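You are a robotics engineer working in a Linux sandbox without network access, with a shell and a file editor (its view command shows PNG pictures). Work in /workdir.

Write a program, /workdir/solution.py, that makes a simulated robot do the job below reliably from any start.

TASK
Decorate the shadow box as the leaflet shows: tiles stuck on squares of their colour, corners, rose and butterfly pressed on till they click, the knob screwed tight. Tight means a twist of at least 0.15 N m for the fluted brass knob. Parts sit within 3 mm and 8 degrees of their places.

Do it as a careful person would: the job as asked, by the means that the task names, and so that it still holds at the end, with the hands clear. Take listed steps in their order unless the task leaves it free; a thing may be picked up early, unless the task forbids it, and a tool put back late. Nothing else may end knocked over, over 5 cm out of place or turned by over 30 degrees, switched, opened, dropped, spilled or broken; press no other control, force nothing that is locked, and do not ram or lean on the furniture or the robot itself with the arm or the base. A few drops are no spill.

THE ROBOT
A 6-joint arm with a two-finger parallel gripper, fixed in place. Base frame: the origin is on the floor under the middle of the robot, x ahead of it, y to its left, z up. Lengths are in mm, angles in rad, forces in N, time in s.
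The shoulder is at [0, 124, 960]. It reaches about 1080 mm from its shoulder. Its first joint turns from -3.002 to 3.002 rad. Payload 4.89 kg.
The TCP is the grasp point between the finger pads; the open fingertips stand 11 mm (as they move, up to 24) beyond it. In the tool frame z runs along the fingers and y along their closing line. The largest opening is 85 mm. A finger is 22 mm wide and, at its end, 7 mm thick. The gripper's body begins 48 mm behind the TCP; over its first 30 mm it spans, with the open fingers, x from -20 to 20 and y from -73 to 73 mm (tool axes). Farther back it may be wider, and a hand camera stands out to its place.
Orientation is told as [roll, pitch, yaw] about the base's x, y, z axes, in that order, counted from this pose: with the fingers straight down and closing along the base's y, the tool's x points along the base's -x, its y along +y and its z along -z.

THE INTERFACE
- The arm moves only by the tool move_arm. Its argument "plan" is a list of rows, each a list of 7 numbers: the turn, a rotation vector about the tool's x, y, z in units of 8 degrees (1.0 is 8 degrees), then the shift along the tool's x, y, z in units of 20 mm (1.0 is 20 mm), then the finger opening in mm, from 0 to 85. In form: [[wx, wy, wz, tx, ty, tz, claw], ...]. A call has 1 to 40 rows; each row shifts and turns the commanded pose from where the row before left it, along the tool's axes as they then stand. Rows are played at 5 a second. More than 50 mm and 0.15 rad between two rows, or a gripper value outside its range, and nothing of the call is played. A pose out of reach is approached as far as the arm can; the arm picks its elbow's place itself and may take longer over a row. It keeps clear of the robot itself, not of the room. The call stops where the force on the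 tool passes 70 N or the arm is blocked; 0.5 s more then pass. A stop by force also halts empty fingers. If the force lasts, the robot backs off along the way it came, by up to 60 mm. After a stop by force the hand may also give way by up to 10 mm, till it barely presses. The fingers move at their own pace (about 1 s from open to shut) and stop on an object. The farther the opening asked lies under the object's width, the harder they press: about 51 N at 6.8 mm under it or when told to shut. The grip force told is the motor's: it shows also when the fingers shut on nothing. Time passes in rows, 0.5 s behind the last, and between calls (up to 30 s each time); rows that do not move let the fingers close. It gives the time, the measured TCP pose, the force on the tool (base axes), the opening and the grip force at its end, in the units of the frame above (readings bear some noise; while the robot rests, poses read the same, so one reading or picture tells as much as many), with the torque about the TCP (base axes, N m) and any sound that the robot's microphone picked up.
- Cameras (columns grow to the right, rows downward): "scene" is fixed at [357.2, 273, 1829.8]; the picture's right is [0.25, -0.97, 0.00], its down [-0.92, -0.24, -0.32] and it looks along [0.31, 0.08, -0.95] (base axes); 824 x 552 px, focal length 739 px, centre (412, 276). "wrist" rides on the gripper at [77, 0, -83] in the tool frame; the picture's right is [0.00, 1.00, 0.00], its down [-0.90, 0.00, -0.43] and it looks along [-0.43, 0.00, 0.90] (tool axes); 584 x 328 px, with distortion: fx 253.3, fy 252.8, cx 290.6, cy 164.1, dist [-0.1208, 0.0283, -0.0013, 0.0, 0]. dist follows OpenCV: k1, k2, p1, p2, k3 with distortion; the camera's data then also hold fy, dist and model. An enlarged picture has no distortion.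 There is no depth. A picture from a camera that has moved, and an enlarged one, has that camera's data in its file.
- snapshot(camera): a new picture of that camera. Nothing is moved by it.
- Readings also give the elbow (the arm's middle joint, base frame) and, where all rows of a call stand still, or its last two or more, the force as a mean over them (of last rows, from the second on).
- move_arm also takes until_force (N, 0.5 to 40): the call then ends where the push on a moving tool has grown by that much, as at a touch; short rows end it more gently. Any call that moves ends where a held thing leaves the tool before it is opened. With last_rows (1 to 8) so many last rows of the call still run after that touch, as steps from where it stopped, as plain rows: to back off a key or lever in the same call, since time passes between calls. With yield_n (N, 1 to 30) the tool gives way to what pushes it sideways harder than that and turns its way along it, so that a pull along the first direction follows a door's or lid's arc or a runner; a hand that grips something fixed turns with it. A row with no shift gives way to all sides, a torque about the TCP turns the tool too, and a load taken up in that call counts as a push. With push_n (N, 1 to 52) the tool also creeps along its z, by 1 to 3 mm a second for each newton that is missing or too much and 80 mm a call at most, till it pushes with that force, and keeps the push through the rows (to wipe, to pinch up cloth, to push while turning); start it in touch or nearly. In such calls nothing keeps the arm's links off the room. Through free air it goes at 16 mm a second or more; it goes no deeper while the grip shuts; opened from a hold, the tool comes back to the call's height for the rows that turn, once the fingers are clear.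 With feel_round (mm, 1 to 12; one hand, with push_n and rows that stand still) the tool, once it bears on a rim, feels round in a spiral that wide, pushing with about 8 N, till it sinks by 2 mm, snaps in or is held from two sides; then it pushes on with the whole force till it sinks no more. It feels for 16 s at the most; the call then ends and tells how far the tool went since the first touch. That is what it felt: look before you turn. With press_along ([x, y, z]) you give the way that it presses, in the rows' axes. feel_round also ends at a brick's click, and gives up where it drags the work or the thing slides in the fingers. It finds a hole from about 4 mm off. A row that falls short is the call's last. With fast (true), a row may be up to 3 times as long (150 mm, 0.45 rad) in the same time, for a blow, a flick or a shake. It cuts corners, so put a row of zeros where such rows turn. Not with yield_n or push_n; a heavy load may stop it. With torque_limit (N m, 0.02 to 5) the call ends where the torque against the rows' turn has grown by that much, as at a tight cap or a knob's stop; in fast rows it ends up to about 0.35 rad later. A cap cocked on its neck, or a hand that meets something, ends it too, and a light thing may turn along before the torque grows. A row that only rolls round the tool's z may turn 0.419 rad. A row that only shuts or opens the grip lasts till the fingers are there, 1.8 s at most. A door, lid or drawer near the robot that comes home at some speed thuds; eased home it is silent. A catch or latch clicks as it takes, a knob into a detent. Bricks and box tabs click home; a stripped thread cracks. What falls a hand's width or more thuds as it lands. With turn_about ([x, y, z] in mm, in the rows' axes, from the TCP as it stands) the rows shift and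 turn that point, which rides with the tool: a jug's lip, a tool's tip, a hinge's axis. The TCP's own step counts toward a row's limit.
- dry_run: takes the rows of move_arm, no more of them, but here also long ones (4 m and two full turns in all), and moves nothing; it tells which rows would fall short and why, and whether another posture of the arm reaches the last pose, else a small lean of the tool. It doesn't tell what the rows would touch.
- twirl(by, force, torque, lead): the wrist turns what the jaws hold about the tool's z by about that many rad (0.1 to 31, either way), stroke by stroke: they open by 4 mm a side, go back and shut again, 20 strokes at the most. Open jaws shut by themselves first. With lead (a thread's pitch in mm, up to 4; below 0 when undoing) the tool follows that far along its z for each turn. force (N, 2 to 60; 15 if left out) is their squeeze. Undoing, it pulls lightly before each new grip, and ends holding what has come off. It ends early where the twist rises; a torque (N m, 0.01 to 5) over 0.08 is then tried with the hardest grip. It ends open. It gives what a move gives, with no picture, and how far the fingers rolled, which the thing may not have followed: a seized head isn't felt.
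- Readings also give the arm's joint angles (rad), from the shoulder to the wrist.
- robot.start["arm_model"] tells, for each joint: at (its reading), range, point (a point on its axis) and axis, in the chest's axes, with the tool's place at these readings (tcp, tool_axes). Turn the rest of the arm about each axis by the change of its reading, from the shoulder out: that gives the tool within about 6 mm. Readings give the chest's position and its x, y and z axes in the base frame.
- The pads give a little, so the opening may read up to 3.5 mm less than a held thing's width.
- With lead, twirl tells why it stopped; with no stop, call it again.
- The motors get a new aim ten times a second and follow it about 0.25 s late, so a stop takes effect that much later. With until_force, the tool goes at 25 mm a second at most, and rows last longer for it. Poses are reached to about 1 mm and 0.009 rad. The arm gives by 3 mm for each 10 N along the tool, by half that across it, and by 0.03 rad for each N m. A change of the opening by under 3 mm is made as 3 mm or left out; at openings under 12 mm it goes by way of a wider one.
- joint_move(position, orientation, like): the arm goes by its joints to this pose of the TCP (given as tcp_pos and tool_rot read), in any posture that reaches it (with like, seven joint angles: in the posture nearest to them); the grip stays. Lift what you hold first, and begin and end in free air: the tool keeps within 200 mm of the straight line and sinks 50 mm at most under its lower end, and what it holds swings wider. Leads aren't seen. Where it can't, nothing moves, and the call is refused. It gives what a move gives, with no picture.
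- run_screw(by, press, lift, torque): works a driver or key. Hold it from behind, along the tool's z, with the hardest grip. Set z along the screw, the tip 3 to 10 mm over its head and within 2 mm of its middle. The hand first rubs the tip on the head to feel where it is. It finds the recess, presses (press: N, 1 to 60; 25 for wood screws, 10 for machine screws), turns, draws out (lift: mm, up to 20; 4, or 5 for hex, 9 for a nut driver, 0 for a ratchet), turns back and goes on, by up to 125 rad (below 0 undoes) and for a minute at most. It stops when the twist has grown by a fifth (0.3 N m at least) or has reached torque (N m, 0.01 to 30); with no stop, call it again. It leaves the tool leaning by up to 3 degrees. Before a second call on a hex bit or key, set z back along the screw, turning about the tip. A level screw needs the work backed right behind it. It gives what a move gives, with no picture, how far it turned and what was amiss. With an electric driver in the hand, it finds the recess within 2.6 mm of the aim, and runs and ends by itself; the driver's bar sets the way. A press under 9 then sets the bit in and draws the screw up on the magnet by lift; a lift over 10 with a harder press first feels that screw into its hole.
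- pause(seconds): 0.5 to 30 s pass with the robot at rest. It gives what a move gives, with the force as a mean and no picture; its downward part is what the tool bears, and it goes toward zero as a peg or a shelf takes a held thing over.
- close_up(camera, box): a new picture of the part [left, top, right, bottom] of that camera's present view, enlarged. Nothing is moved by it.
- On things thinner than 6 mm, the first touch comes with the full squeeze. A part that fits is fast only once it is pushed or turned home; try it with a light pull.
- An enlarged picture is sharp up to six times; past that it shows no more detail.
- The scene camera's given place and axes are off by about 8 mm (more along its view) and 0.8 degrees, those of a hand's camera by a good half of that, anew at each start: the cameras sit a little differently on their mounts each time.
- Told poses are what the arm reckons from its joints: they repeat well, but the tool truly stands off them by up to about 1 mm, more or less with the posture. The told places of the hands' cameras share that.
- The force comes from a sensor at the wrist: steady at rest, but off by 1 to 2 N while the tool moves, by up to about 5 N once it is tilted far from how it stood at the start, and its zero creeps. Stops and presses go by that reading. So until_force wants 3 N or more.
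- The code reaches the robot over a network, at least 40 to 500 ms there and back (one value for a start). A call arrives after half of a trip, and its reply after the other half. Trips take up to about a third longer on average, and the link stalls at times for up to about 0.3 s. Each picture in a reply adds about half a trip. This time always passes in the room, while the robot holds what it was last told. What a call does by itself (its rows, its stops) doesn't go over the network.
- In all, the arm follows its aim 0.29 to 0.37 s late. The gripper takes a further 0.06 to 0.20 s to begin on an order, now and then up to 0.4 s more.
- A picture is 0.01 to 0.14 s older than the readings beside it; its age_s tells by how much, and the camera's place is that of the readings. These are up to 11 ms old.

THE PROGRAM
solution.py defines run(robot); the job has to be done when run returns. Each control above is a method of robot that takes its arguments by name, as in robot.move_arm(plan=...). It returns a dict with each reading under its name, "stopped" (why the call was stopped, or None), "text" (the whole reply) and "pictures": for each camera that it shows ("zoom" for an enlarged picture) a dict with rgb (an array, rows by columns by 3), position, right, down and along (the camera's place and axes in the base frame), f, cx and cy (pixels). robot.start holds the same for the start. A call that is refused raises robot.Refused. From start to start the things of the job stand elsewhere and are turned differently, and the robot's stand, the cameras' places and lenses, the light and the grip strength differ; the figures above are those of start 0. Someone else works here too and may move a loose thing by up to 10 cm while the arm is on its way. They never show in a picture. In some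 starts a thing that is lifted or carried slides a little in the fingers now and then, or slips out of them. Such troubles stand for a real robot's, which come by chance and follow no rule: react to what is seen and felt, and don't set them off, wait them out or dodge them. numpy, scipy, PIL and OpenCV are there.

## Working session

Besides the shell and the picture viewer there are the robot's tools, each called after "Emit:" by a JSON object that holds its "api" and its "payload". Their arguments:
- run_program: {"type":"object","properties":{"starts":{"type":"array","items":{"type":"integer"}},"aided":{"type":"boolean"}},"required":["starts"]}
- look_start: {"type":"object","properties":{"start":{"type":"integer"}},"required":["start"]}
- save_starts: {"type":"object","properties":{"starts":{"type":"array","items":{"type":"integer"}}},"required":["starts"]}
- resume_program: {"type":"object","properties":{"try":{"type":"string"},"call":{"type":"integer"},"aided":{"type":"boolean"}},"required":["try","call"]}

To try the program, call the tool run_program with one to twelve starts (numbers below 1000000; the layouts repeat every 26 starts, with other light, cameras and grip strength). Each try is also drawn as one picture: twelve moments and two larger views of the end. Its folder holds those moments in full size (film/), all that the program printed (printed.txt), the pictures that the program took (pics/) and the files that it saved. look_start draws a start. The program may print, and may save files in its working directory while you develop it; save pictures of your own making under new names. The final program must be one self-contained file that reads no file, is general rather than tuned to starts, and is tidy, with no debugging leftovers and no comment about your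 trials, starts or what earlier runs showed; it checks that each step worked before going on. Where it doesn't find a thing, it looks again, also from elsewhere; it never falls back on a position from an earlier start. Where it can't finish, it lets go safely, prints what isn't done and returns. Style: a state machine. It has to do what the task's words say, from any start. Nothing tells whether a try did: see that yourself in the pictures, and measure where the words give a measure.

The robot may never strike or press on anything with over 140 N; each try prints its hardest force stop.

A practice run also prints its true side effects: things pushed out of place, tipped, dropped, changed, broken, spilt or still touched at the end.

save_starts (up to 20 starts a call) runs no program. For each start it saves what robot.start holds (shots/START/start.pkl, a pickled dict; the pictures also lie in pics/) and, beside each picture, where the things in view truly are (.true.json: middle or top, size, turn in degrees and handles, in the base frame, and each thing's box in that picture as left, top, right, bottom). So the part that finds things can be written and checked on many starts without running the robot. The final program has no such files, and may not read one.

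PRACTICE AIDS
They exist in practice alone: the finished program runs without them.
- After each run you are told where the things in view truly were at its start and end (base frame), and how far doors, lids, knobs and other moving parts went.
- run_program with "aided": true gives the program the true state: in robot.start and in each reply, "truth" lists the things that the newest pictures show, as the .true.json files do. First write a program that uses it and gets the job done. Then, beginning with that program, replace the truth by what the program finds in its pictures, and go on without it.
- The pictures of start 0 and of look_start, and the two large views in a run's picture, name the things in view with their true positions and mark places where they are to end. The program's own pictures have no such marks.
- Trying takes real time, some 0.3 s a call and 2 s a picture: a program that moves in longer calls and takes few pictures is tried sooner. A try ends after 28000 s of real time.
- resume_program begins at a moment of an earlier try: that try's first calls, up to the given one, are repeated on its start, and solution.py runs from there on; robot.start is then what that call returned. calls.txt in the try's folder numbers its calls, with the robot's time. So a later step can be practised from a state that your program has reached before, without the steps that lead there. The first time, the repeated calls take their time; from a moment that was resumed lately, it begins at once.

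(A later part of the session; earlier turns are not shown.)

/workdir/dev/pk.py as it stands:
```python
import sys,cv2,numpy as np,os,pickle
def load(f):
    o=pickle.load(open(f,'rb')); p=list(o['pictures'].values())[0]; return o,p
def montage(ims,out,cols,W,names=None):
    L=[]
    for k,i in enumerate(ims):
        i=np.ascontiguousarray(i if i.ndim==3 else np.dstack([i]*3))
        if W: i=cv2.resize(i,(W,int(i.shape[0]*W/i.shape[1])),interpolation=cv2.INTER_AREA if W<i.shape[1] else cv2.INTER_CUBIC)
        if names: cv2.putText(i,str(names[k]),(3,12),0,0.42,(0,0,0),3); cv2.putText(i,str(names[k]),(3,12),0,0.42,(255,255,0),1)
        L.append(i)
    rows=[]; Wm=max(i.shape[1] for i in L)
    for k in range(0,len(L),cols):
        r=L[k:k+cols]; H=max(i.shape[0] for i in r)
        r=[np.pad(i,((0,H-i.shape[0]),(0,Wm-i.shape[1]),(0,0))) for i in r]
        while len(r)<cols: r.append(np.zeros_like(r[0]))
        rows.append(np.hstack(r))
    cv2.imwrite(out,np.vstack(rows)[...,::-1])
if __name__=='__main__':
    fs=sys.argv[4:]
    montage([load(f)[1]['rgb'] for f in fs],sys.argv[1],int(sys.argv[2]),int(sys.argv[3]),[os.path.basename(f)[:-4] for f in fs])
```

```bash
cd /workdir; cat src/20_kit.py src/80_eyes.py; cat dev/flip.py
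```

```text
# ---------------------------------------------------------------- the kit

def rectangle(half_x, half_y=None):
    return np.array([[1, 1], [-1, 1], [-1, -1], [1, -1]]) * [half_x, half_y or half_x]


def circle(radius, count=36):
    angles = np.arange(count) * 2 * np.pi / count
    return radius * np.c_[np.cos(angles), np.sin(angles)]


def mirrored(half, signs):
    return np.vstack([half, np.array(half)[::-1] * signs])


def raised(outline, height):
    return np.c_[outline, np.full(len(outline), float(height))]


def prism(outline, bottom, top):
    return np.array([raised(outline, bottom), raised(outline, top)])


def turned(*profile):
    return np.array([raised(circle(radius), height) for radius, height in profile])


def along_edges(starts, ends, spacing):
    """Points along straight edges, and the direction of the edge at each."""
    counts = np.int32(np.ceil(np.linalg.norm(ends - starts, axis=1) / spacing))
    points = [a + (b - a) * (k + 0.5) / n for a, b, n in zip(starts, ends, counts) for k in range(n)]
    return np.reshape(points, (-1, 3)), np.repeat(unit(ends - starts), counts, axis=0)


class Shape:
    """A body made of solids, each a stack of rings. Marks are rings that show within its outline."""

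    def __init__(self, *solids, marks=()):
        self.solids = solids
        self.corners = np.vstack([solid.reshape(-1, 3) for solid in solids])
        self.middle = (self.corners.min(0) + self.corners.max(0)) / 2
        self.radius = np.linalg.norm(self.corners - self.middle, axis=1).max()
        self.height = self.corners[:, 2].max()
        self.widest = max(solids[0][::-1], key=lambda ring: cv2.contourArea(np.float32(ring[:, :2])))
        spacing = self.radius / 50
        pairs = [(s, np.roll(s, 1, axis=1)) for s in solids] + [(s[:-1], s[1:]) for s in solids]
        starts, ends = (np.vstack([pair[k].reshape(-1, 3) for pair in pairs]) for k in (0, 1))
        self.points = along_edges(starts, ends, spacing)[0]
        self.marks = [along_edges(ring, np.roll(ring, 1, axis=0), 2 * spacing) for ring in marks]


@dataclass(frozen=True, eq=False)
class Kind:
    """A kind of part. Its frame has the origin under its middle or its hole, and z up."""

    name: str
    colours: tuple
    shape: Shape
    width: float       # between the pads
    waist: float       # the height at which the pads take it
    floor: float       # the height that the fingertips stay above
    closings: tuple    # the directions, in degrees, along which the fingers may close
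    symmetry: int = 1  # how many ways round it may sit
    spots: tuple = (0,)
    underside: Shape = None  # given for a kind that lies on its face

    @property
    def tile(self):
        return self.shape is TILE_SHAPE

    @property
    def face(self):
        """The shape and the colours by which it is known when it lies on the table."""
        return (TILE_TOP, (f"{self.colours[0]} top",)) if self.tile else (self.underside or self.shape, self.colours)


@dataclass(eq=False)
class Part:
    kind: Kind
    pose: np.ndarray
    score: float = 1.0

    @property
    def form(self):
        """Its kind, as it has to be handled the way it lies."""
        return UPTURNED.get(self.kind, self.kind) if tilt_of(self.pose) > 2 else self.kind


@dataclass(eq=False)
class Place:
    """Where on the box a part belongs, and at which step of the leaflet."""

    step: int
    kind: Kind
    seat: np.ndarray
    entry: float = 0.0      # how high over its seat the part meets its pin or the stud
    pin: tuple = (0, 0, 0)  # where a brass pin stands, seen from the seat
    done: bool = False


BOX_HALF, BOX_OPENING, BOX_HEIGHT, BOX_DEPTH = 127.0, 79.0, 36.0, 30.0
BOARD_HALF, BOARD_APART, BOARD_HEIGHT = (140.0, 100.0), 280.0, 8.0
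SQUARES = np.array([(-103, y) for y in range(-60, 61, 30)] + [(x, -103) for x in range(-60, 61, 30)], float)
POST_RADIUS, POST_TOP, STUD_HEIGHT, KEYHOLE = 11.0, -9.1, 20.0, 38.0
ANY_WAY = tuple(range(0, 360, 15))

BOX_TOP = Shape(*(prism((rectangle(BOX_HALF, (BOX_HALF - BOX_OPENING) / 2) + (0, (BOX_HALF + BOX_OPENING) / 2))
                        @ rotation(UP * side * np.pi / 2)[:2, :2], -0.1, 0) for side in range(4)))
DOT = Shape(prism(circle(3.8), -0.1, 0))
PIN = Shape(turned((2.5, 0), (2.5, 5), (1.4, 7)))
TILE_SHAPE = Shape(np.array([raised(rectangle(half), z) for half, z in ((10.2, 0), (11, 0.8), (11, 8.2), (10.2, 9))]))
TILE_TOP = Shape(prism(rectangle(10.7), 8.4, 8.6))
CORNER_SHAPE = Shape(prism([(-16.4, -16.4), (30.4, -16.4), (27.3, -7.7), (16.9, -3.7), (10.3, 10.3),
                            (-3.7, 16.9), (-7.7, 27.3), (-16.4, 30.4)], 0, 2.6),
                     turned((7.5, 2.6), (7.5, 11)), marks=[raised(circle(7.5), 11)])
TRIM_SHAPE = Shape(prism(mirrored(mirrored([(61.8, 0), (53.8, 6.9), (50.8, 12.4), (44, 16.7), (38, 14.8)], (-1, 1)), (1, -1)),
                         0, 6.0))
KNOB_SHAPE = Shape(turned((8.5, 0), (9, 3), (6.3, 4.5), (6.3, 8.5), (12.2, 13.5), (14.5, 17.5), (14.7, 24),
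                          (12.3, 28.7), (6, 31), (1, 33)))
ROSE_SHAPE = Shape(turned((15.2, 0), (17.1, 2), (17.2, 8), (14, 10), (9, 13), (3, 15.3)))
BUTTERFLY_SHAPE = Shape(prism(mirrored([(1.2, 12.4), (2.9, 10), (2.6, 7), (4, 7), (9, 14), (16, 18.7), (23.8, 21.2),
                                        (27.5, 17.5), (28.8, 10.5), (27, 4.7), (24, 0.7), (19, -1.7), (22.5, -6),
                                        (23.8, -12.3), (19.5, -18), (13.2, -20.6), (8.5, -18), (4.3, -12.6),
                                        (2.3, -12.6), (0, -20)], (-1, 1)), 0, 2.5),
                        turned((7, 2.5), (7, 11.7), (3, 13.5)), marks=[raised(circle(7), 11.7)])

TILES = {colour: Kind(f"{colour} tile", (colour, "dark"), TILE_SHAPE, 22, 5, 1.5, (0, 90, 180, 270), 4)
         for colour in ("pink", "teal")}
CORNER = Kind("corner", ("pewter", "dark"), CORNER_SHAPE, 15, 8, 4.2, ANY_WAY)
TRIM = Kind("keyhole trim", ("brass",), TRIM_SHAPE, 30, 4, 1.3, (75, 83, 90, 97, 105, 255, 263, 270, 277, 285),
            spots=(0, -14, 14, -28, 28))
KNOB = Kind("knob", ("brass",), KNOB_SHAPE, 29.5, 21, 13, ANY_WAY, 24)
ROSE = Kind("rose", ("purple", "cool"), ROSE_SHAPE, 34, 4.5, 1.5, ANY_WAY, 24)
BUTTERFLY = Kind("butterfly", ("copper",), BUTTERFLY_SHAPE, 14, 8, 4.2, ANY_WAY)
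CLICKS = (CORNER, ROSE, BUTTERFLY)
KINDS = (TRIM, ROSE, BUTTERFLY, KNOB, *TILES.values(), CORNER)
UPTURNED = {kind: replace(kind, underside=Shape(prism(kind.shape.widest[:, :2], 0, 0.6)), **grip) for kind, grip in (
    (CORNER, dict(width=37.5, waist=11, floor=1.5, closings=(45, 225), spots=(-6,))),
    (BUTTERFLY, dict(width=55, waist=14, floor=1.5, closings=(0, 180))),
    (TRIM, {}))}


def leaflet(square_colours):
    """The places on the box, in the order of the leaflet's steps."""
    pegs = [(rotation(UP * yaw) @ (-109, -109, 0), yaw) for yaw in np.arange(4) * np.pi / 2]
    return ([Place(2, TILES[colour], frame((x, y, 0))) for (x, y), colour in zip(SQUARES, square_colours)]
            + [Place(3, CORNER, frame(origin, yaw=yaw), PIN.height) for origin, yaw in pegs]
            + [Place(4, TRIM, frame((0, 103, 0)), STUD_HEIGHT, (KEYHOLE, 0, 0)),
               Place(5, KNOB, frame((-28, 103, TRIM_SHAPE.height)), STUD_HEIGHT - TRIM_SHAPE.height),
               Place(6, ROSE, frame((-30, -27.3, POST_TOP)), PIN.height),
               Place(6, BUTTERFLY, frame((30, 30, POST_TOP)), PIN.height)])


# ---------------------------------------------------------------- looking

AGREES = 0.62
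PLAIN = 0.045
LIKELY = 0.42  # the least score of a sighting that is worth a closer look
FADING = 0.27  # what an earlier sighting's score loses with each new look at its spot


class Eyes:
    """Takes the hand camera to things and measures them."""

    # Roll, lean outward and sideways, and place across the picture of each view of the dots.
    DOT_VIEWS = ((0, 0, 0, 0.35), (0, 0.4, 0, -0.3), (-1.5, 0, 0.3, 0), (0, -0.3, 0, 0), (1.5, 0, -0.3, 0),
                 (2.7, 0.2, 0, 0))

    def __init__(self, robot, arm, bench, planner):
        self.robot = robot
        self.arm = arm
        self.bench = bench
        self.planner = planner
        self.camera = HandCamera(robot, arm)

    def look_from(self, tool, point, radius):
        self.arm.move(*self.planner.route(tool))
        picture = self.camera.look(point, radius)
        if self.bench.places:
            picture.hide(apply(self.bench.desk, (LEAFLET[:, :, None] + ball(6)).reshape(-1, 3)))
        return picture

    def spot_box(self, picture):
        """Finds the box and the boards roughly in a picture; tells whether they show."""
        base = self.arm.kinematics.base
        plane = frame((base[0] + 450, base[1], USUAL_TABLE_HEIGHT + BOX_HEIGHT))
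        score, box = find_frame(picture, plane, 900, np.radians(np.arange(0, 90, 5)))
        away = box[:3, 3] - base
        plane = frame(box[:3, 3] - (BOX_HEIGHT - BOARD_HEIGHT) * UP, yaw=np.arctan2(away[1], away[0]))
        boards_score, boards = find_boards(picture, plane, 560, 4.0, np.radians(np.arange(-80, 80, 2)))
        found = score > 0.42 and boards_score > 0.18
        if found:
            self.bench.box, self.bench.desk = box, shifted(boards, -BOARD_HEIGHT * UP)
        return found

    def find_box(self):
        """Looks for the box with the fixed camera, and then with the hand camera from high over the table's front."""
        if not self.spot_box(Picture(self.robot.snapshot(camera="scene")["pictures"]["scene"])):
            return False
        centre = self.bench.box[:3, 3]
        tool, = self.planner.vantages(centre - 70 * self.bench.desk[:3, 0], 500, roll=self.square_on(centre))
        self.spot_box(self.look_from(tool, centre, 600))
        return True

    def study_box(self):
        """Measures the box and the hand camera's seat, and reads the colours of the squares."""
        kinematics, camera, centre = self.arm.kinematics, self.camera, self.bench.box[:3, 3]
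        camera.correction, camera.white = np.eye(4), np.ones(3)
        terrain, hand = self.bench.fixed(), (hand_points(self.arm.claw)[0], 30.0)
        outward, views = kinematics.outward(centre), []
        for roll, lean, sideways, side in self.DOT_VIEWS:
            for more in np.arange(0, 0.6, 0.05):
                along = unit(np.tan(lean + more) * outward + np.tan(sideways) * np.cross(UP, outward) - UP)
                tool = kinematics.pose(centre + 200 * UP, along, roll)
                tool = shifted(tool, centre - apply(tool @ MOUNT, 295 * unit((side, -0.2, 1))))
                if self.planner.free(tool, terrain, hand):
                    picture = self.look_from(tool, centre, 145)
                    views.append((picture, find_dots(picture, centre)))
                    break
        views = [view for view in views if view[1]]
        colours = {number: colour for _, dots in views for number, _, colour in dots}
        if len(views) < 4 or len(colours) < len(SQUARES):
            raise Setback("the box's squares do not show")
        correction, box, error = calibrate(views, centre[2])
        if error > 0.8:
            raise Setback("the views of the box disagree")
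        blank = apply(box, grid([-118, -90, 90, 118], [-90, 90], [0]))
        tints = np.vstack([sample(blur(p.rgb, 2), p.project(blank)[None])[0] for p, _ in views])
        camera.correction, camera.white = correction, np.median(tints / (tints[:, 1:2] + 1e-3), axis=0)
        self.bench.box = box
        self.bench.desk[2, 3] = box[2, 3] - BOX_HEIGHT
        return [colours[number] for number in range(len(SQUARES))]

    def square_on(self, point):
        """The roll at which the picture's long side lies along the table."""
        return -float(np.arcsin(self.arm.kinematics.outward(point) @ -self.bench.desk[:3, 1]))

    def study_boards(self):
        """Measures where the two boards lie, and with them the table."""
        desk, middles = self.bench.desk, []
        for side in (1, -1):
            plane = desk @ frame((0, side * BOARD_APART, BOARD_HEIGHT))
            tool, = self.planner.vantages(plane[:3, 3], 460, roll=self.square_on(plane[:3, 3]))
            picture = self.look_from(tool, plane[:3, 3], 200)
            board = find_boards(picture, plane, 240, 1.5, np.radians(np.arange(-8, 8.1, 0.5)), sides=(0,))[1]
            middles.append(board[:3, 3])
        across = middles[0] - middles[1]
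        if abs(np.linalg.norm(across) - 2 * BOARD_APART) > 15:
            raise Setback("the boards do not show")
        self.bench.desk = frame(np.mean(middles, 0) - BOARD_HEIGHT * UP, yaw=np.arctan2(-across[0], across[1]))

    def survey(self, point, turn=0.0, lost=()):
        """Renews what is known of the loose things round a point; lost kinds are looked for on the box, too."""
        bench = self.bench
        point = np.r_[point[:2], bench.desk[2, 3] + BOARD_HEIGHT / 2]
        tool, = self.planner.vantages(point + BOX_HEIGHT * UP, 380, roll=self.square_on(point) + turn)
        picture = self.look_from(tool, point, 150)
        for place in bench.places:
            if place.done:
                picture.hide(apply(bench.box @ place.seat, (place.kind.shape.corners[:, None] + ball(3)).reshape(-1, 3)))

        def in_view(pose, kind, share=0.85):
            return picture.clear(picture.project(apply(pose, kind.shape.widest))).mean() > share

        found = []
        for kind in lost:
            for score, pose in search(picture, kind, bench.box[:3, 3], 190, 1.5, 5, on_box=True):
                overhang = kind.shape.radius * (kind is TRIM)
                if score > LIKELY and bench.over_box(pose[:3, 3], overhang) and in_view(pose, kind, 0.45):
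                    found.append(Part(kind, pose, min(score, 1) + 0.3))
        picture.hide(apply(bench.box, prism(rectangle(BOX_HALF + 2), -BOX_HEIGHT, 0).reshape(-1, 3)))
        self.note_heaps(picture, point)
        for kind in KINDS:
            for score, pose in search(picture, kind, point, 330, 1.5, 7):
                if score > LIKELY and bench.on_table(pose[:3, 3], 8) and in_view(pose, kind):
                    found.append(Part(kind, pose, score))
        for part in bench.loose:
            if in_view(part.pose, part.kind) or bench.over_box(part.pose[:3, 3]):
                part.score = min(part.score, 0.9) - FADING
        found += [part for part in bench.loose if part.score > LIKELY / 2]
        bench.loose = []
        for part in sorted(found, key=lambda part: -part.score):
            if all(np.linalg.norm((apply(other.pose, other.kind.shape.points * 0.6) - part.pose[:3, 3])[:, :2],
                                  axis=1).min() > 12 for other in bench.loose):
                bench.loose.append(part)

    def note_heaps(self, picture, point):
        """A yellow patch far wider than the brass parts is the cloth: no part, and not to be touched."""
        cell, half = 3.0, 330
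        plane = frame(point + 15 * UP)
        yellow = np.uint8(picture.plan_view(colour_score(picture, "brass"), plane, half, cell) > 0.4)
        labels = ndimage.label(yellow)[0]
        for label in np.unique(labels[ndimage.distance_transform_edt(yellow) * cell > 24]):
            body = ndimage.binary_opening(labels == label, np.ones((14, 14)))
            body = ndimage.binary_dilation(body, iterations=8, mask=labels == label)
            if body.any():
                outline = cv2.convexHull(np.int32(np.argwhere(body)))[:, 0] * cell - half
                picture.hide(apply(plane, raised(outline, 0)))
                self.bench.heaps.append(apply(plane, raised(outline, HEAP_HEIGHT - 20)))

    def locate(self, part, failures):
        """Measures how a loose part lies, from two sides; after each failure from others, and less strictly."""
        kind, turn = part.kind, (0, 1.6, -1.6, 2.8)[failures]
        point = apply(part.pose, kind.shape.middle)
        tools = self.planner.vantages(point, 205 + kind.shape.radius, (-0.5, 0.5), turn)
        tools.sort(key=lambda tool: np.linalg.norm(tool[:3, 3] - self.arm.aim[:3, 3]))
        views = [View(self.look_from(tool, point, kind.shape.radius + 20), kind.face[1]) for tool in tools]
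        pose, agreement = resting_pose(kind, views, part.pose, self.bench)
        if kind in UPTURNED and relief(views, kind.shape, pose) < PLAIN:
            pose, agreement = upturned_pose(kind, views, pose)
        if agreement < AGREES - 0.04 * failures:
            raise Setback(f"no {kind.name} lies where one seemed to")
        part.pose = keyhole_forward(views, pose) if kind is TRIM else pose

    def view_of(self, shape, colours, pose, margin=12.0):
        return View(self.camera.look(apply(pose, shape.middle), shape.radius + margin), colours)

    def glance(self, shape, colours, pose, turns=True):
        """Looks from where the hand is at a thing that may have slid a little: its pose and the agreement."""
        return fit(shape, [self.view_of(shape, colours, pose)], pose, sliding(pose, 2, 0.1 if turns else 1e-4), 2.0)

    def in_hand(self, kind, held):
        """How a part sits between the fingers, and how well the picture bears that out."""
        view = self.view_of(kind.shape, kind.colours, self.arm.pose @ held)
        tool = view.picture.tool
        pose = tool @ held
        axes = np.column_stack([np.cross(tool[:3, 1], pose[:3, 2]), tool[:3, 1], pose[:3, 2]])
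        level = sliding(frame(axes=axes), 2, 0.1 if kind.symmetry == 1 else 1e-4) * [[1], [0.05], [1]]
        seen, agreement = fit(kind.shape, [view], pose, level, 2.0)
        if kind.tile or kind is TRIM:
            sunk, better = fit(kind.shape, [view], pose, np.vstack([level, np.r_[4 * UP, 0, 0, 0]]), 2.5)
            if better > agreement + 0.06:
                seen, agreement = sunk, better
        return inverse(tool) @ seen, agreement

    def on_seat(self, kind, seat):
        """The pose of a part that was put on a seat, and the agreement."""
        picture = self.camera.look(apply(seat, kind.shape.middle), kind.shape.radius + 12)
        freedom = sliding(seat, 2, 0.1 if kind.symmetry <= 4 else 1e-4)
        return max((fit(shape, [View(picture, colours)], seat, freedom, 2.0)
                    for shape, colours in {kind.face, (kind.shape, kind.colours)}), key=lambda found: found[1])

    def box_near(self, place):
        """The box's pose as it shows from here round a place, unless it has been moved."""
        box = self.bench.box
        view = View(self.camera.look(apply(box, place.seat[:3, 3]), 400), ("light",))
        box, agreement = fit(BOX_TOP, [view], box, sliding(box, 3, 0.02), 3.0)
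        return box if agreement > 0.5 else None

    def box_by_mark(self, box, place):
        """The box's pose, made exact at a place by the pin or the printed dot there."""
        if place.kind is KNOB:
            return box
        mark = box @ place.seat @ frame(place.pin)
        seen, agreement = self.glance(DOT if place.kind.tile else PIN, ("dark",), mark, turns=False)
        return shifted(box, seen[:3, 3] - mark[:3, 3]) if agreement > 0.8 else box

    def overlook(self, point):
        """Takes the open hand to where the camera looks down on a point."""
        self.arm.claw = 85.0
        tool, = self.planner.vantages(point, 220)
        self.arm.move(*self.planner.route(tool))

    def find_box_again(self, load):
        """Finds the box after it has been moved."""
        box = self.bench.box
        tool, = self.planner.vantages(box[:3, 3], 440, roll=self.square_on(box[:3, 3]))
        self.arm.move(*self.planner.route(tool, load))
        picture = self.camera.look(box[:3, 3], 400)
        rough = find_frame(picture, box, 300, np.radians(np.arange(-44, 45, 2)))[1]
        box, agreement = fit(BOX_TOP, [View(picture, ("light",))], rough, sliding(rough, 5, 0.03), 5.0)
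        if agreement < 0.35:
            raise Setback("the box does not show")
        self.bench.box = box



CAP=100; TILT=False
_lg=Hand.let_go
def _l(s,*a):
    if s.held is not None and s.kind.underside:
        p=s.arm.pose@s.held; SPY.close_up(camera='wrist',box=[170,130,410,265]); t=_near(apply(p,s.kind.shape.middle))
        log('   RELEASE planned %.0f tool %.0f'%(np.degrees(tilt_of(p)),180-np.degrees(tilt_of(s.arm.pose))),t and (t['tilt'],t['foot_top_z']))
    return _lg(s,*a)
Hand.let_go=_l
```

```bash
cd /workdir; ls runs/051_start302; cat runs/051_start302/log.txt | tail -40; ls runs/051_start302/pics | tail -30; cat dev/hook.py
```

```text
calls.txt
data.pkl
film
film.png
log.txt
pics
printed.txt
solution.py
LOCATE #310 corner
   locate[0] #314 corner agree 0.38 [507.1 401.5 741.3] yaw 11 tilt 20.2 | truth d [ 5.45  0.5  -8.46] yaw -18.3 tilt 46
  !! locate Setback('no corner lies where one seemed to') w 85.1
  RECOVER #314 
   survey #318 corn(-88,54)0.98 corn(71,251)0.90 pink(32,-166)0.89 rose(-145,206)0.87 pink(117,-377)0.87 keyh(205,320)0.86 butt(-80,431)0.85 teal(96,-276)0.83 knob(-19,210)0.82 pink(-26,-394)0.81 teal(-82,-178)0.80 pink(-149,-211)0.77 corn(-55,173)0.76 teal(46,-388)0.75 teal(-147,-294)0.72 teal(147,-324)0.58 knob(166,292)0.56 corn(-104,155)0.52 knob(137,417)0.44
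LOCATE #318 corner
   locate[1] #322 corner agree 0.82 [653.1 595.3 746.6] yaw -46 tilt 2.4 | truth d [ 0.21 -0.9   7.72] yaw -90.3 tilt 180
   grasp open 24.0 lean 130 tooltilt 50 roll 2.2 slack 205
   fit[2] #325 CORNER_UNDER agree 0.99 d(tool) [-0.04  0.2  -0.05] [ 0.  0. -0.] | truth d [ 0.14 -0.85  4.75] yaw -0.4 tilt 180
   took w 36.7 [-3.48  0.   16.51]
  LAY_DOWN #330 
   RELEASE planned 72 tool 58 (72, [751.0, 817.0])
LOCATE #336 corner
   locate[3] #340 corner agree 0.73 [575.8 602.8 746.9] yaw -58 tilt 3.2 | truth d [-0.3 -0.6  7.8] yaw -89.3 tilt 180
   grasp open 24.0 lean 135 tooltilt 45 roll 2.5 slack 272
   fit[4] #343 CORNER_UNDER agree 0.95 d(tool) [-0.08  0.53 -0.08] [-0.1  0.   0.1] | truth d [-0.23 -0.69  4.93] yaw 0.2 tilt 180
   took w 36.7 [-3.75  0.   17.29]
  LAY_DOWN #348 
   RELEASE planned 72 tool 63 (72, [763.0, 829.0])
Traceback (most recent call last):
  File "solution.py", line 2047, in run
    try: job.run()
         ~~~~~~~^^
  File "solution.py", line 1736, in run
    state = getattr(self, state.name.lower())()
  File "solution.py", line 2031, in g
    if time.time()-_T0>CAP: raise RuntimeError('real time cap')
                            ^^^^^^^^^^^^^^^^^^^^^^^^^^^^^^^^^^^
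RuntimeError: real time cap

real 104.62312984466553 {'move_arm': 86.51172876358032, 'close_up': 4.732813835144043} cpu 14.186045768
SCORE corn 69.2/-35/180 corn 160.5/-25/46 corn 218.6/65/46 corn 143.6/-86/180 keyh 333.7/-129/0
360_zoom.json
360_zoom.png
362_zoom.json
362_zoom.png
366_zoom.json
366_zoom.png
368_zoom.json
368_zoom.png
370_zoom.json
370_zoom.png
373_zoom.json
373_zoom.png
383_zoom.json
383_zoom.png
387_zoom.json
387_zoom.png
389_zoom.json
389_zoom.png
393_zoom.json
393_zoom.png
402_zoom.json
402_zoom.png
406_zoom.json
406_zoom.png
407_zoom.json
407_zoom.png
408_zoom.json
408_zoom.png
409_zoom.json
409_zoom.png

# ---- development hooks
import pickle,time,traceback
np.set_printoptions(precision=2,suppress=True,linewidth=200)
_L=open('log.txt','w')
def log(*a): print(*a,file=_L,flush=True)
_T={}; _T0=time.time(); CAP=5400
class Spy:
    def __init__(s,r): s._r=r; s.start=r.start; s.Refused=r.Refused; s.n=0; s.truth=r.start.get('truth',[]); s.verbose=False
    def __getattr__(s,name):
        def call(**k):
            t0=time.time(); o=getattr(s._r,name)(**k); s.n+=1; _T[name]=_T.get(name,0)+time.time()-t0
            if o.get('pictures'): s.truth=o.get('truth',[])
            opt={a:round(float(b),2) for a,b in k.items() if a not in('plan','camera','box','press_along')}
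            extra=[l for l in o['text'].split('\n') if l.split(':')[0] not in ('clock','tcp_pos','tool_rot','ft_force','moment','grip_width','gripper_force','joint angles','elbow','chest position','chest axes','mean force','truth',"joints allow a turn about the tool's z of") and 'picture' not in l and l.strip()]
            if name not in('close_up','snapshot') and (set(opt)-{'until_force'} or (o['stopped'] and 'was asked' not in o['text']) or 'heard' in o['text'].lower() or s.verbose):
                log(f'   #{s.n} {name}',opt,'z%.1f'%o['tcp_pos'][2],'F',o.get('mean force',o['ft_force']),'M',o['moment'],'w',o['grip_width'],' | '.join(extra)[:300])
            return o
        return call
_FITS=[]
def _pk(p): return dict(told=p.told,pose=p.pose,f=p.f,centre=p.centre,rgb=cv2.imencode('.png',np.uint8(np.clip(p.rgb,0,255)))[1],hidden=np.packbits(p.hidden))
def _wrap(owner,name,after):
    get=(lambda:owner[name]) if isinstance(owner,dict) else (lambda:getattr(owner,name)); f=get()
    def g(*a,**k):
        r=f(*a,**k); after(r,*a,**k); return r
    owner.__setitem__(name,g) if isinstance(owner,dict) else setattr(owner,name,g)
CORNER_UNDER,BUTTERFLY_UNDER,TRIM_UNDER=[k.underside for k in UPTURNED.values()]
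_NAMES={id(v):k for k,v in list(globals().items()) if isinstance(v,Shape)}
def _near(p):
    t=min(SPY.truth,key=lambda t:np.linalg.norm(p-t.get('centre',[0,0,0])),default=None)
    return t if t and np.linalg.norm(p-t.get('centre',[0,0,0]))<25 else None
def _vs(shape,pose):
    p=apply(pose,(TILE_SHAPE if shape is TILE_TOP else shape).middle); t=_near(p)
    return ('| truth d %s yaw %.1f tilt %s'%(p-t['centre'],np.degrees(wrap(yaw_of(pose)-np.radians(t['yaw']),np.pi/2 if shape is TILE_TOP else 2*np.pi)),t['tilt']) if t else ''),t
def _fit(r,shape,views,pose,freedom,*a,**k):
    if len(views)==1:
        d=difference(r[0],pose); R=views[0].picture.tool[:3,:3]; s,t=_vs(shape,r[0]) if shape not in (PIN,DOT) else ('',None)
        log(f'   fit[{len(_FITS)}] #{SPY.n}',_NAMES[id(shape)],'agree %.2f'%r[1],'d(tool)',d[:3]@R,np.degrees(d[3:]@R).round(1),s)
        _FITS.append(dict(shape=_NAMES[id(shape)],pics=[_pk(v.picture) for v in views],guess=pose,pose=r[0],agree=r[1],truth=t,freedom=freedom,colours=views[0].colours))
def _rest(r,kind,views,guess,ground):
    s,t=_vs(kind.shape,r[0]); log(f'   locate[{len(_FITS)}] #{SPY.n}',kind.name,'agree %.2f'%r[1],r[0][:3,3].round(1),'yaw %.0f tilt %.1f'%(np.degrees(yaw_of(r[0])),np.degrees(tilt_of(r[0]))),s)
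    _FITS.append(dict(shape=_NAMES[id(kind.face[0])],kind=kind.name,pics=[_pk(v.picture) for v in views],guess=guess,pose=r[0],agree=r[1],truth=t,colours=kind.face[1]))
_wrap(globals(),'fit',_fit); _wrap(globals(),'resting_pose',_rest)
_wrap(View,'__init__',lambda r,s,p,c:setattr(s,'colours',c))
_wrap(Eyes,'survey',lambda r,s,*a,**k:log(f'   survey #{SPY.n}',' '.join('%s(%.0f,%.0f)%.2f'%(p.kind.name[:4],*apply(inverse(s.bench.desk),p.pose[:3,3])[:2],p.score) for p in s.bench.loose)))
_wrap(globals(),'calibrate',lambda r,v,h:log('   calibrate',len(v),r[0][:3,3],r[1][:3,3],'yaw %.2f rms %.2f'%(np.degrees(yaw_of(r[1])),r[2])))
_wrap(globals(),'find_boards',lambda r,*a,**k:log('   boards %.2f'%r[0],r[1][:3,3],'%.1f'%np.degrees(yaw_of(r[1]))))
_SNAPS={}
def _snap(j):
    b=j.bench; a=j.arm
    _SNAPS[SPY.n]=pickle.dumps(dict(desk=b.desk,box=b.box,colours=[p.kind.colours[0] for p in b.places[:10]],done=[p.done for p in b.places],loose=[(p.kind.name,p.pose,p.score) for p in b.loose],heaps=b.heaps,C=j.eyes.camera.correction,white=j.eyes.camera.white,arm={k:getattr(a,k) for k in('bias','bias_samples','aim','claw')},reply={k:v for k,v in a.reply.items() if k!='pictures'},lens={k:(v if k!='rgb' else v.shape) for k,v in j.eyes.camera.lens.items()}))
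def _restore(robot):
    import glob
    r,n=[l.split() for l in open('/workdir/dev/resume.txt') if abs(float([c.split()[1] for c in open(f'/workdir/runs/{l.split()[0]}/calls.txt') if c.split()[0]==l.split()[1]][0])-robot.start['clock'])<3][0]; d=pickle.load(open(glob.glob(f'/workdir/runs/{r}*/data.pkl')[0],'rb')); s=pickle.loads(d['snaps'][int(n)])
    robot.start=dict(d['start'],pictures=dict(wrist=dict(s['lens'],rgb=np.zeros(s['lens']['rgb'])))); robot.n=int(n)
    j=Job(robot); b=j.bench; b.desk,b.box,b.heaps=s['desk'],s['box'],s['heaps']; b.places=leaflet(s['colours']) if len(s['done'])==18 else leaflet(['pink']*10)[-len(s['done']):]
    for p,x in zip(b.places,s['done']): p.done=x
    b.loose=[Part([k for k in KINDS if k.name==n][0],p,sc) for n,p,sc in s['loose']]
    j.eyes.camera.correction,j.eyes.camera.white=s['C'],s['white']; j.arm.read(s['reply']); j.arm.__dict__.update(s['arm'])
    j.find_box=lambda:State.CHOOSE; j.unreviewed=[p for p in b.places if p.kind.tile]
    return j
def _save(job):
    b=job.bench
    pickle.dump(dict(fits=_FITS,desk=b.desk,box=b.box,C=job.eyes.camera.correction,white=job.eyes.camera.white,heaps=b.heaps,snaps=_SNAPS,start={k:v for k,v in job.robot.start.items() if k!='pictures'}),open('data.pkl','wb'))
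def _state(name):
    f=getattr(Job,name)
    def g(s):
        if name=='choose': _snap(s)
        if time.time()-_T0>CAP: raise RuntimeError('real time cap')
        if name not in('choose','check','pick'): log(('' if name=='locate' else '  ')+name.upper(),f'#{SPY.n}',s.part.kind.name if s.part and name=='locate' else '')
        try: return f(s)
        except Exception as e: log('  !!',name,repr(e),'w',s.arm.width); raise
    setattr(Job,name,g)
for _s in State:
    if _s is not State.DONE: _state(_s.name.lower())
_wrap(Planner,'grasp',lambda r,s,p,pl,*a:r is not None and log('   grasp open',opening_for(p.kind,inverse(r)@p.pose),'lean %.0f tooltilt %.0f roll %.1f slack %.0f'%(np.degrees(lean_of(inverse(r)@p.pose)),180-np.degrees(tilt_of(r)),s.kinematics.roll(r),s.kinematics.slack(r))))
_wrap(Planner,'drag',lambda r,s,p:log('   drag tooltilt %.0f'%(180-np.degrees(tilt_of(r[0]))),r[2],'to',slid(p.pose,*r[1:])[:3,3]))
_wrap(Hand,'take',lambda r,s,*a:log('   took w',s.arm.width,s.held[:3,3]))
_wrap(Hand,'lower_onto',lambda r,s,seat,e=0:log('   put_on',(s.arm.pose@s.held-seat)[:3,3],'F',s.arm.force))
_wrap(Hand,'press_with_fingertips',lambda r,s,*a:log('   press_on %.2f'%r))
_wrap(Arm,'bear',lambda r,s,f:(f>7 or f==STICKING[-1] and s.claw==0) and log('   bear',f,s.force,'z %.1f'%s.pose[2,3]))
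def run(robot):
    global SPY,_T0; _T0=time.time()
    SPY=robot=Spy(robot); job=_restore(robot) if robot.start['clock']>1 else Job(robot); t0=time.time()
    try: job.run()
    except Exception: log(traceback.format_exc()); print('crash')
    log('real',time.time()-t0,_T,'cpu',time.process_time()); _save(job)
    try: _score(job)
    except Exception: log(traceback.format_exc())
def _truths(job,box,spots):
    ts={}
    for xy in spots:
        job.eyes.camera.look(apply(box,(*xy,0)),60)
        for t in SPY.truth:
            if 'centre' in t: ts[(t['name'],*t['centre'])]=t
    return list(ts.values())
def _score(job):
    if 'truth' not in job.robot.start: return
    b=job.bench; arm=job.arm; K=arm.kinematics; box=b.box; arm.claw=85
    arm.move(*job.planner.route(job.planner.vantages(box[:3,3],420)[0]))
    ts=_truths(job,box,[(0,0),(-103,-60),(60,-103),(0,110)]); tb=[t for t in ts if 'gessoed' in t['name']][0]
    box=frame((*tb['centre'][:2],tb['foot_top_z'][0]+36),yaw=yaw_of(box) if abs(wrap(yaw_of(box)-np.radians(tb['yaw'])))<0.0095 else np.radians(tb['yaw'])); out=[]; bad=[]
    for p in b.places:
        s=box@p.seat; m=apply(s,p.kind.shape.middle); c=[t for t in ts if p.kind.name.split()[0] in t['name']]
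        t=min(c,key=lambda t:np.linalg.norm(m-t['centre']),default=None)
        if not t: continue
        e=np.linalg.norm(m-t['centre']); y=np.degrees(wrap(yaw_of(s)-np.radians(t['yaw']),2*np.pi/p.kind.symmetry))*(p.kind.symmetry<5)
        out.append('%s %.1f/%.0f/%d'%(p.kind.name[:4],e,y,t['tilt']))
        if e>2.2 or abs(y)>5 or t['tilt']>3: bad.append(out[-1])
    log('SCORE',' '.join(out)); print('SCORE',bad or 'ok')
    if TILT and not bad and all(p.done for p in b.places): _tilt(job,box)
def _tilt(job,box,tries=3):
    b=job.bench; arm=job.arm; K=arm.kinematics; fixed=Bench(b.desk,shifted(box,-99*UP)).fixed(); opts=[]
    for k in range(2):
      for dx in (0,40):
        tool=box@frame((103,0,-3),rotation(UP*(k+.5)*np.pi)@np.diag([-1,1,-1])); hinge=box@frame((-127,0,-36)); path=[]
        for a in range(0,73,2):
            p=hinge@frame(axes=rotation((0,-np.radians(a),0)))@inverse(hinge)@tool
            if not job.planner.free(p,fixed,hand_points(48)) or np.linalg.norm((K.links(p)-K.base)[:,:2],axis=1)[:6].min()<190: break
            path.append(p)
        opts.append((len(path),-abs(K.roll(tool)),dx,path))
    n,_,_,path=max(opts,key=lambda o:o[:3])
    if n<28: return print('TILT no room',n)
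    tool=path[0]; arm.claw=70; job.hand.carry(shifted(tool,60*UP)); arm.move(tool,step=10); arm.grip(30)
    st=arm.play(path+[path[-1]]*4); job.eyes.camera.look(apply(arm.pose,(0,0,40)),400); top=[t['tilt'] for t in SPY.truth if 'gessoed' in t['name']]
    if st:
        print('TILT stopped',st[:60]); arm.grip(70); arm.move(shifted(arm.aim,60*UP)); job.eyes.find_box_again(NOTHING)
        return tries>1 and _tilt(job,b.box,tries-1)
    arm.play(path[::-1]); arm.grip(70); arm.move(shifted(tool,60*UP)); arm.claw=85
    arm.move(*job.planner.route(job.planner.vantages(box[:3,3],420)[0]))
    ts=_truths(job,box,[(-103,-60),(60,-103),(-103,60)]); tb=[t for t in ts if 'gessoed' in t['name']][0]; box=frame((*tb['centre'][:2],tb['foot_top_z'][0]+36),yaw=np.radians(tb['yaw']))
    print('TILT',top,[round(min(np.linalg.norm(apply(box@p.seat,(0,0,4.5))-t['centre']) for t in ts)) for p in b.places if p.kind.tile])
TILT=True
```

```bash
cd /workdir; cat dev/pics.py; sed -n '308,360p' runs/051_start302/calls.txt | cut -c1-150; ls runs/051_start302/film
```

```text
exec(open('/workdir/dev/lib.py').read())
size=int(sys.argv[1]); ims=[];names=[]
for a in sys.argv[2:]:
    r,idx=a.split(':')
    for i in idx.split(','):
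        im=cv2.imread(picfile(r,i))[...,::-1]; h,w=im.shape[:2]
        ims.append(cv2.resize(np.ascontiguousarray(im[:,(w-h)//2:(w+h)//2]),(size,size),interpolation=cv2.INTER_AREA)); names.append(f'{r[-3:]} {i}')
montage(ims,'tmp/a.png',1500//size,0,names)
308 668.5 s move_arm
309 672.5 s move_arm
310 672.6 s close_up
311 675.6 s move_arm
312 675.7 s close_up
313 678.7 s move_arm
314 678.9 s close_up
315 681.4 s move_arm
316 683.4 s move_arm
317 686.4 s move_arm
318 686.5 s close_up
319 693.7 s move_arm
320 693.8 s close_up
321 696.7 s move_arm
322 696.9 s close_up
323 703.9 s move_arm
324 706.1 s move_arm
325 706.3 s close_up
326 707.8 s move_arm
327 710.3 s move_arm
328 711.5 s move_arm
329 713.2 s move_arm
330 715.0 s move_arm
331 722.2 s move_arm
332 724.8 s move_arm
333 729.1 s move_arm
334 729.2 s close_up
335 730.8 s move_arm
336 732.8 s move_arm
337 737.7 s move_arm
338 737.8 s close_up
339 740.8 s move_arm
340 740.9 s close_up
341 748.9 s move_arm
342 751.1 s move_arm
343 751.3 s close_up
344 752.8 s move_arm
345 755.3 s move_arm
346 756.5 s move_arm
347 758.4 s move_arm
348 760.4 s move_arm
349 768.5 s move_arm
350 771.1 s move_arm
351 775.4 s move_arm
352 775.7 s close_up
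353 777.4 s move_arm
354 779.4 s move_arm
355 783.7 s move_arm
356 783.8 s close_up
357 784.0 s close_up
358 784.3 s close_up
359 784.5 s close_up
00_672s.png
01_672s.png
02_710s.png
03_710s.png
04_710s.png
05_710s.png
06_749s.png
07_749s.png
08_749s.png
09_749s.png
10_785s.png
11_785s.png
```

```bash
cd /workdir; ls runs/051_start302/pics/*.png | xargs -n1 basename | tr '\n' ' '; grep -n "def picfile" -A8 dev/lib.py; grep -n "def montage" -A12 dev/lib.py; python - <<'E'
import cv2,glob,numpy as np
fs=sorted(glob.glob('/workdir/runs/051_start302/pics/*.png'))
ims=[]
for f in fs[-15:-3]:
    im=cv2.imread(f); im=cv2.resize(im,(490,276)); cv2.putText(im,f.split('/')[-1][:3],(5,20),0,0.7,(0,0,255),2); ims.append(im)
cv2.imwrite('/workdir/tmp/a.png',np.vstack([np.hstack(ims[i:i+3]) for i in range(0,12,3)]))
E
```

```text
358_zoom.png 360_zoom.png 362_zoom.png 366_zoom.png 368_zoom.png 370_zoom.png 373_zoom.png 383_zoom.png 387_zoom.png 389_zoom.png 393_zoom.png 402_zoom.png 406_zoom.png 407_zoom.png 408_zoom.png 409_zoom.png 28:def picfile(r,call):
29-    calls=[int(l.split()[0]) for l in open(f'/workdir/runs/{r}/calls.txt') if 'close_up' in l]
30-    files=sorted(glob.glob(f'/workdir/runs/{r}/pics/*_zoom.png'),key=lambda f:int(f.split('/')[-1].split('_')[0]))
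31-    return files[int(np.argmin(abs(np.array(calls)-int(call))))]
```

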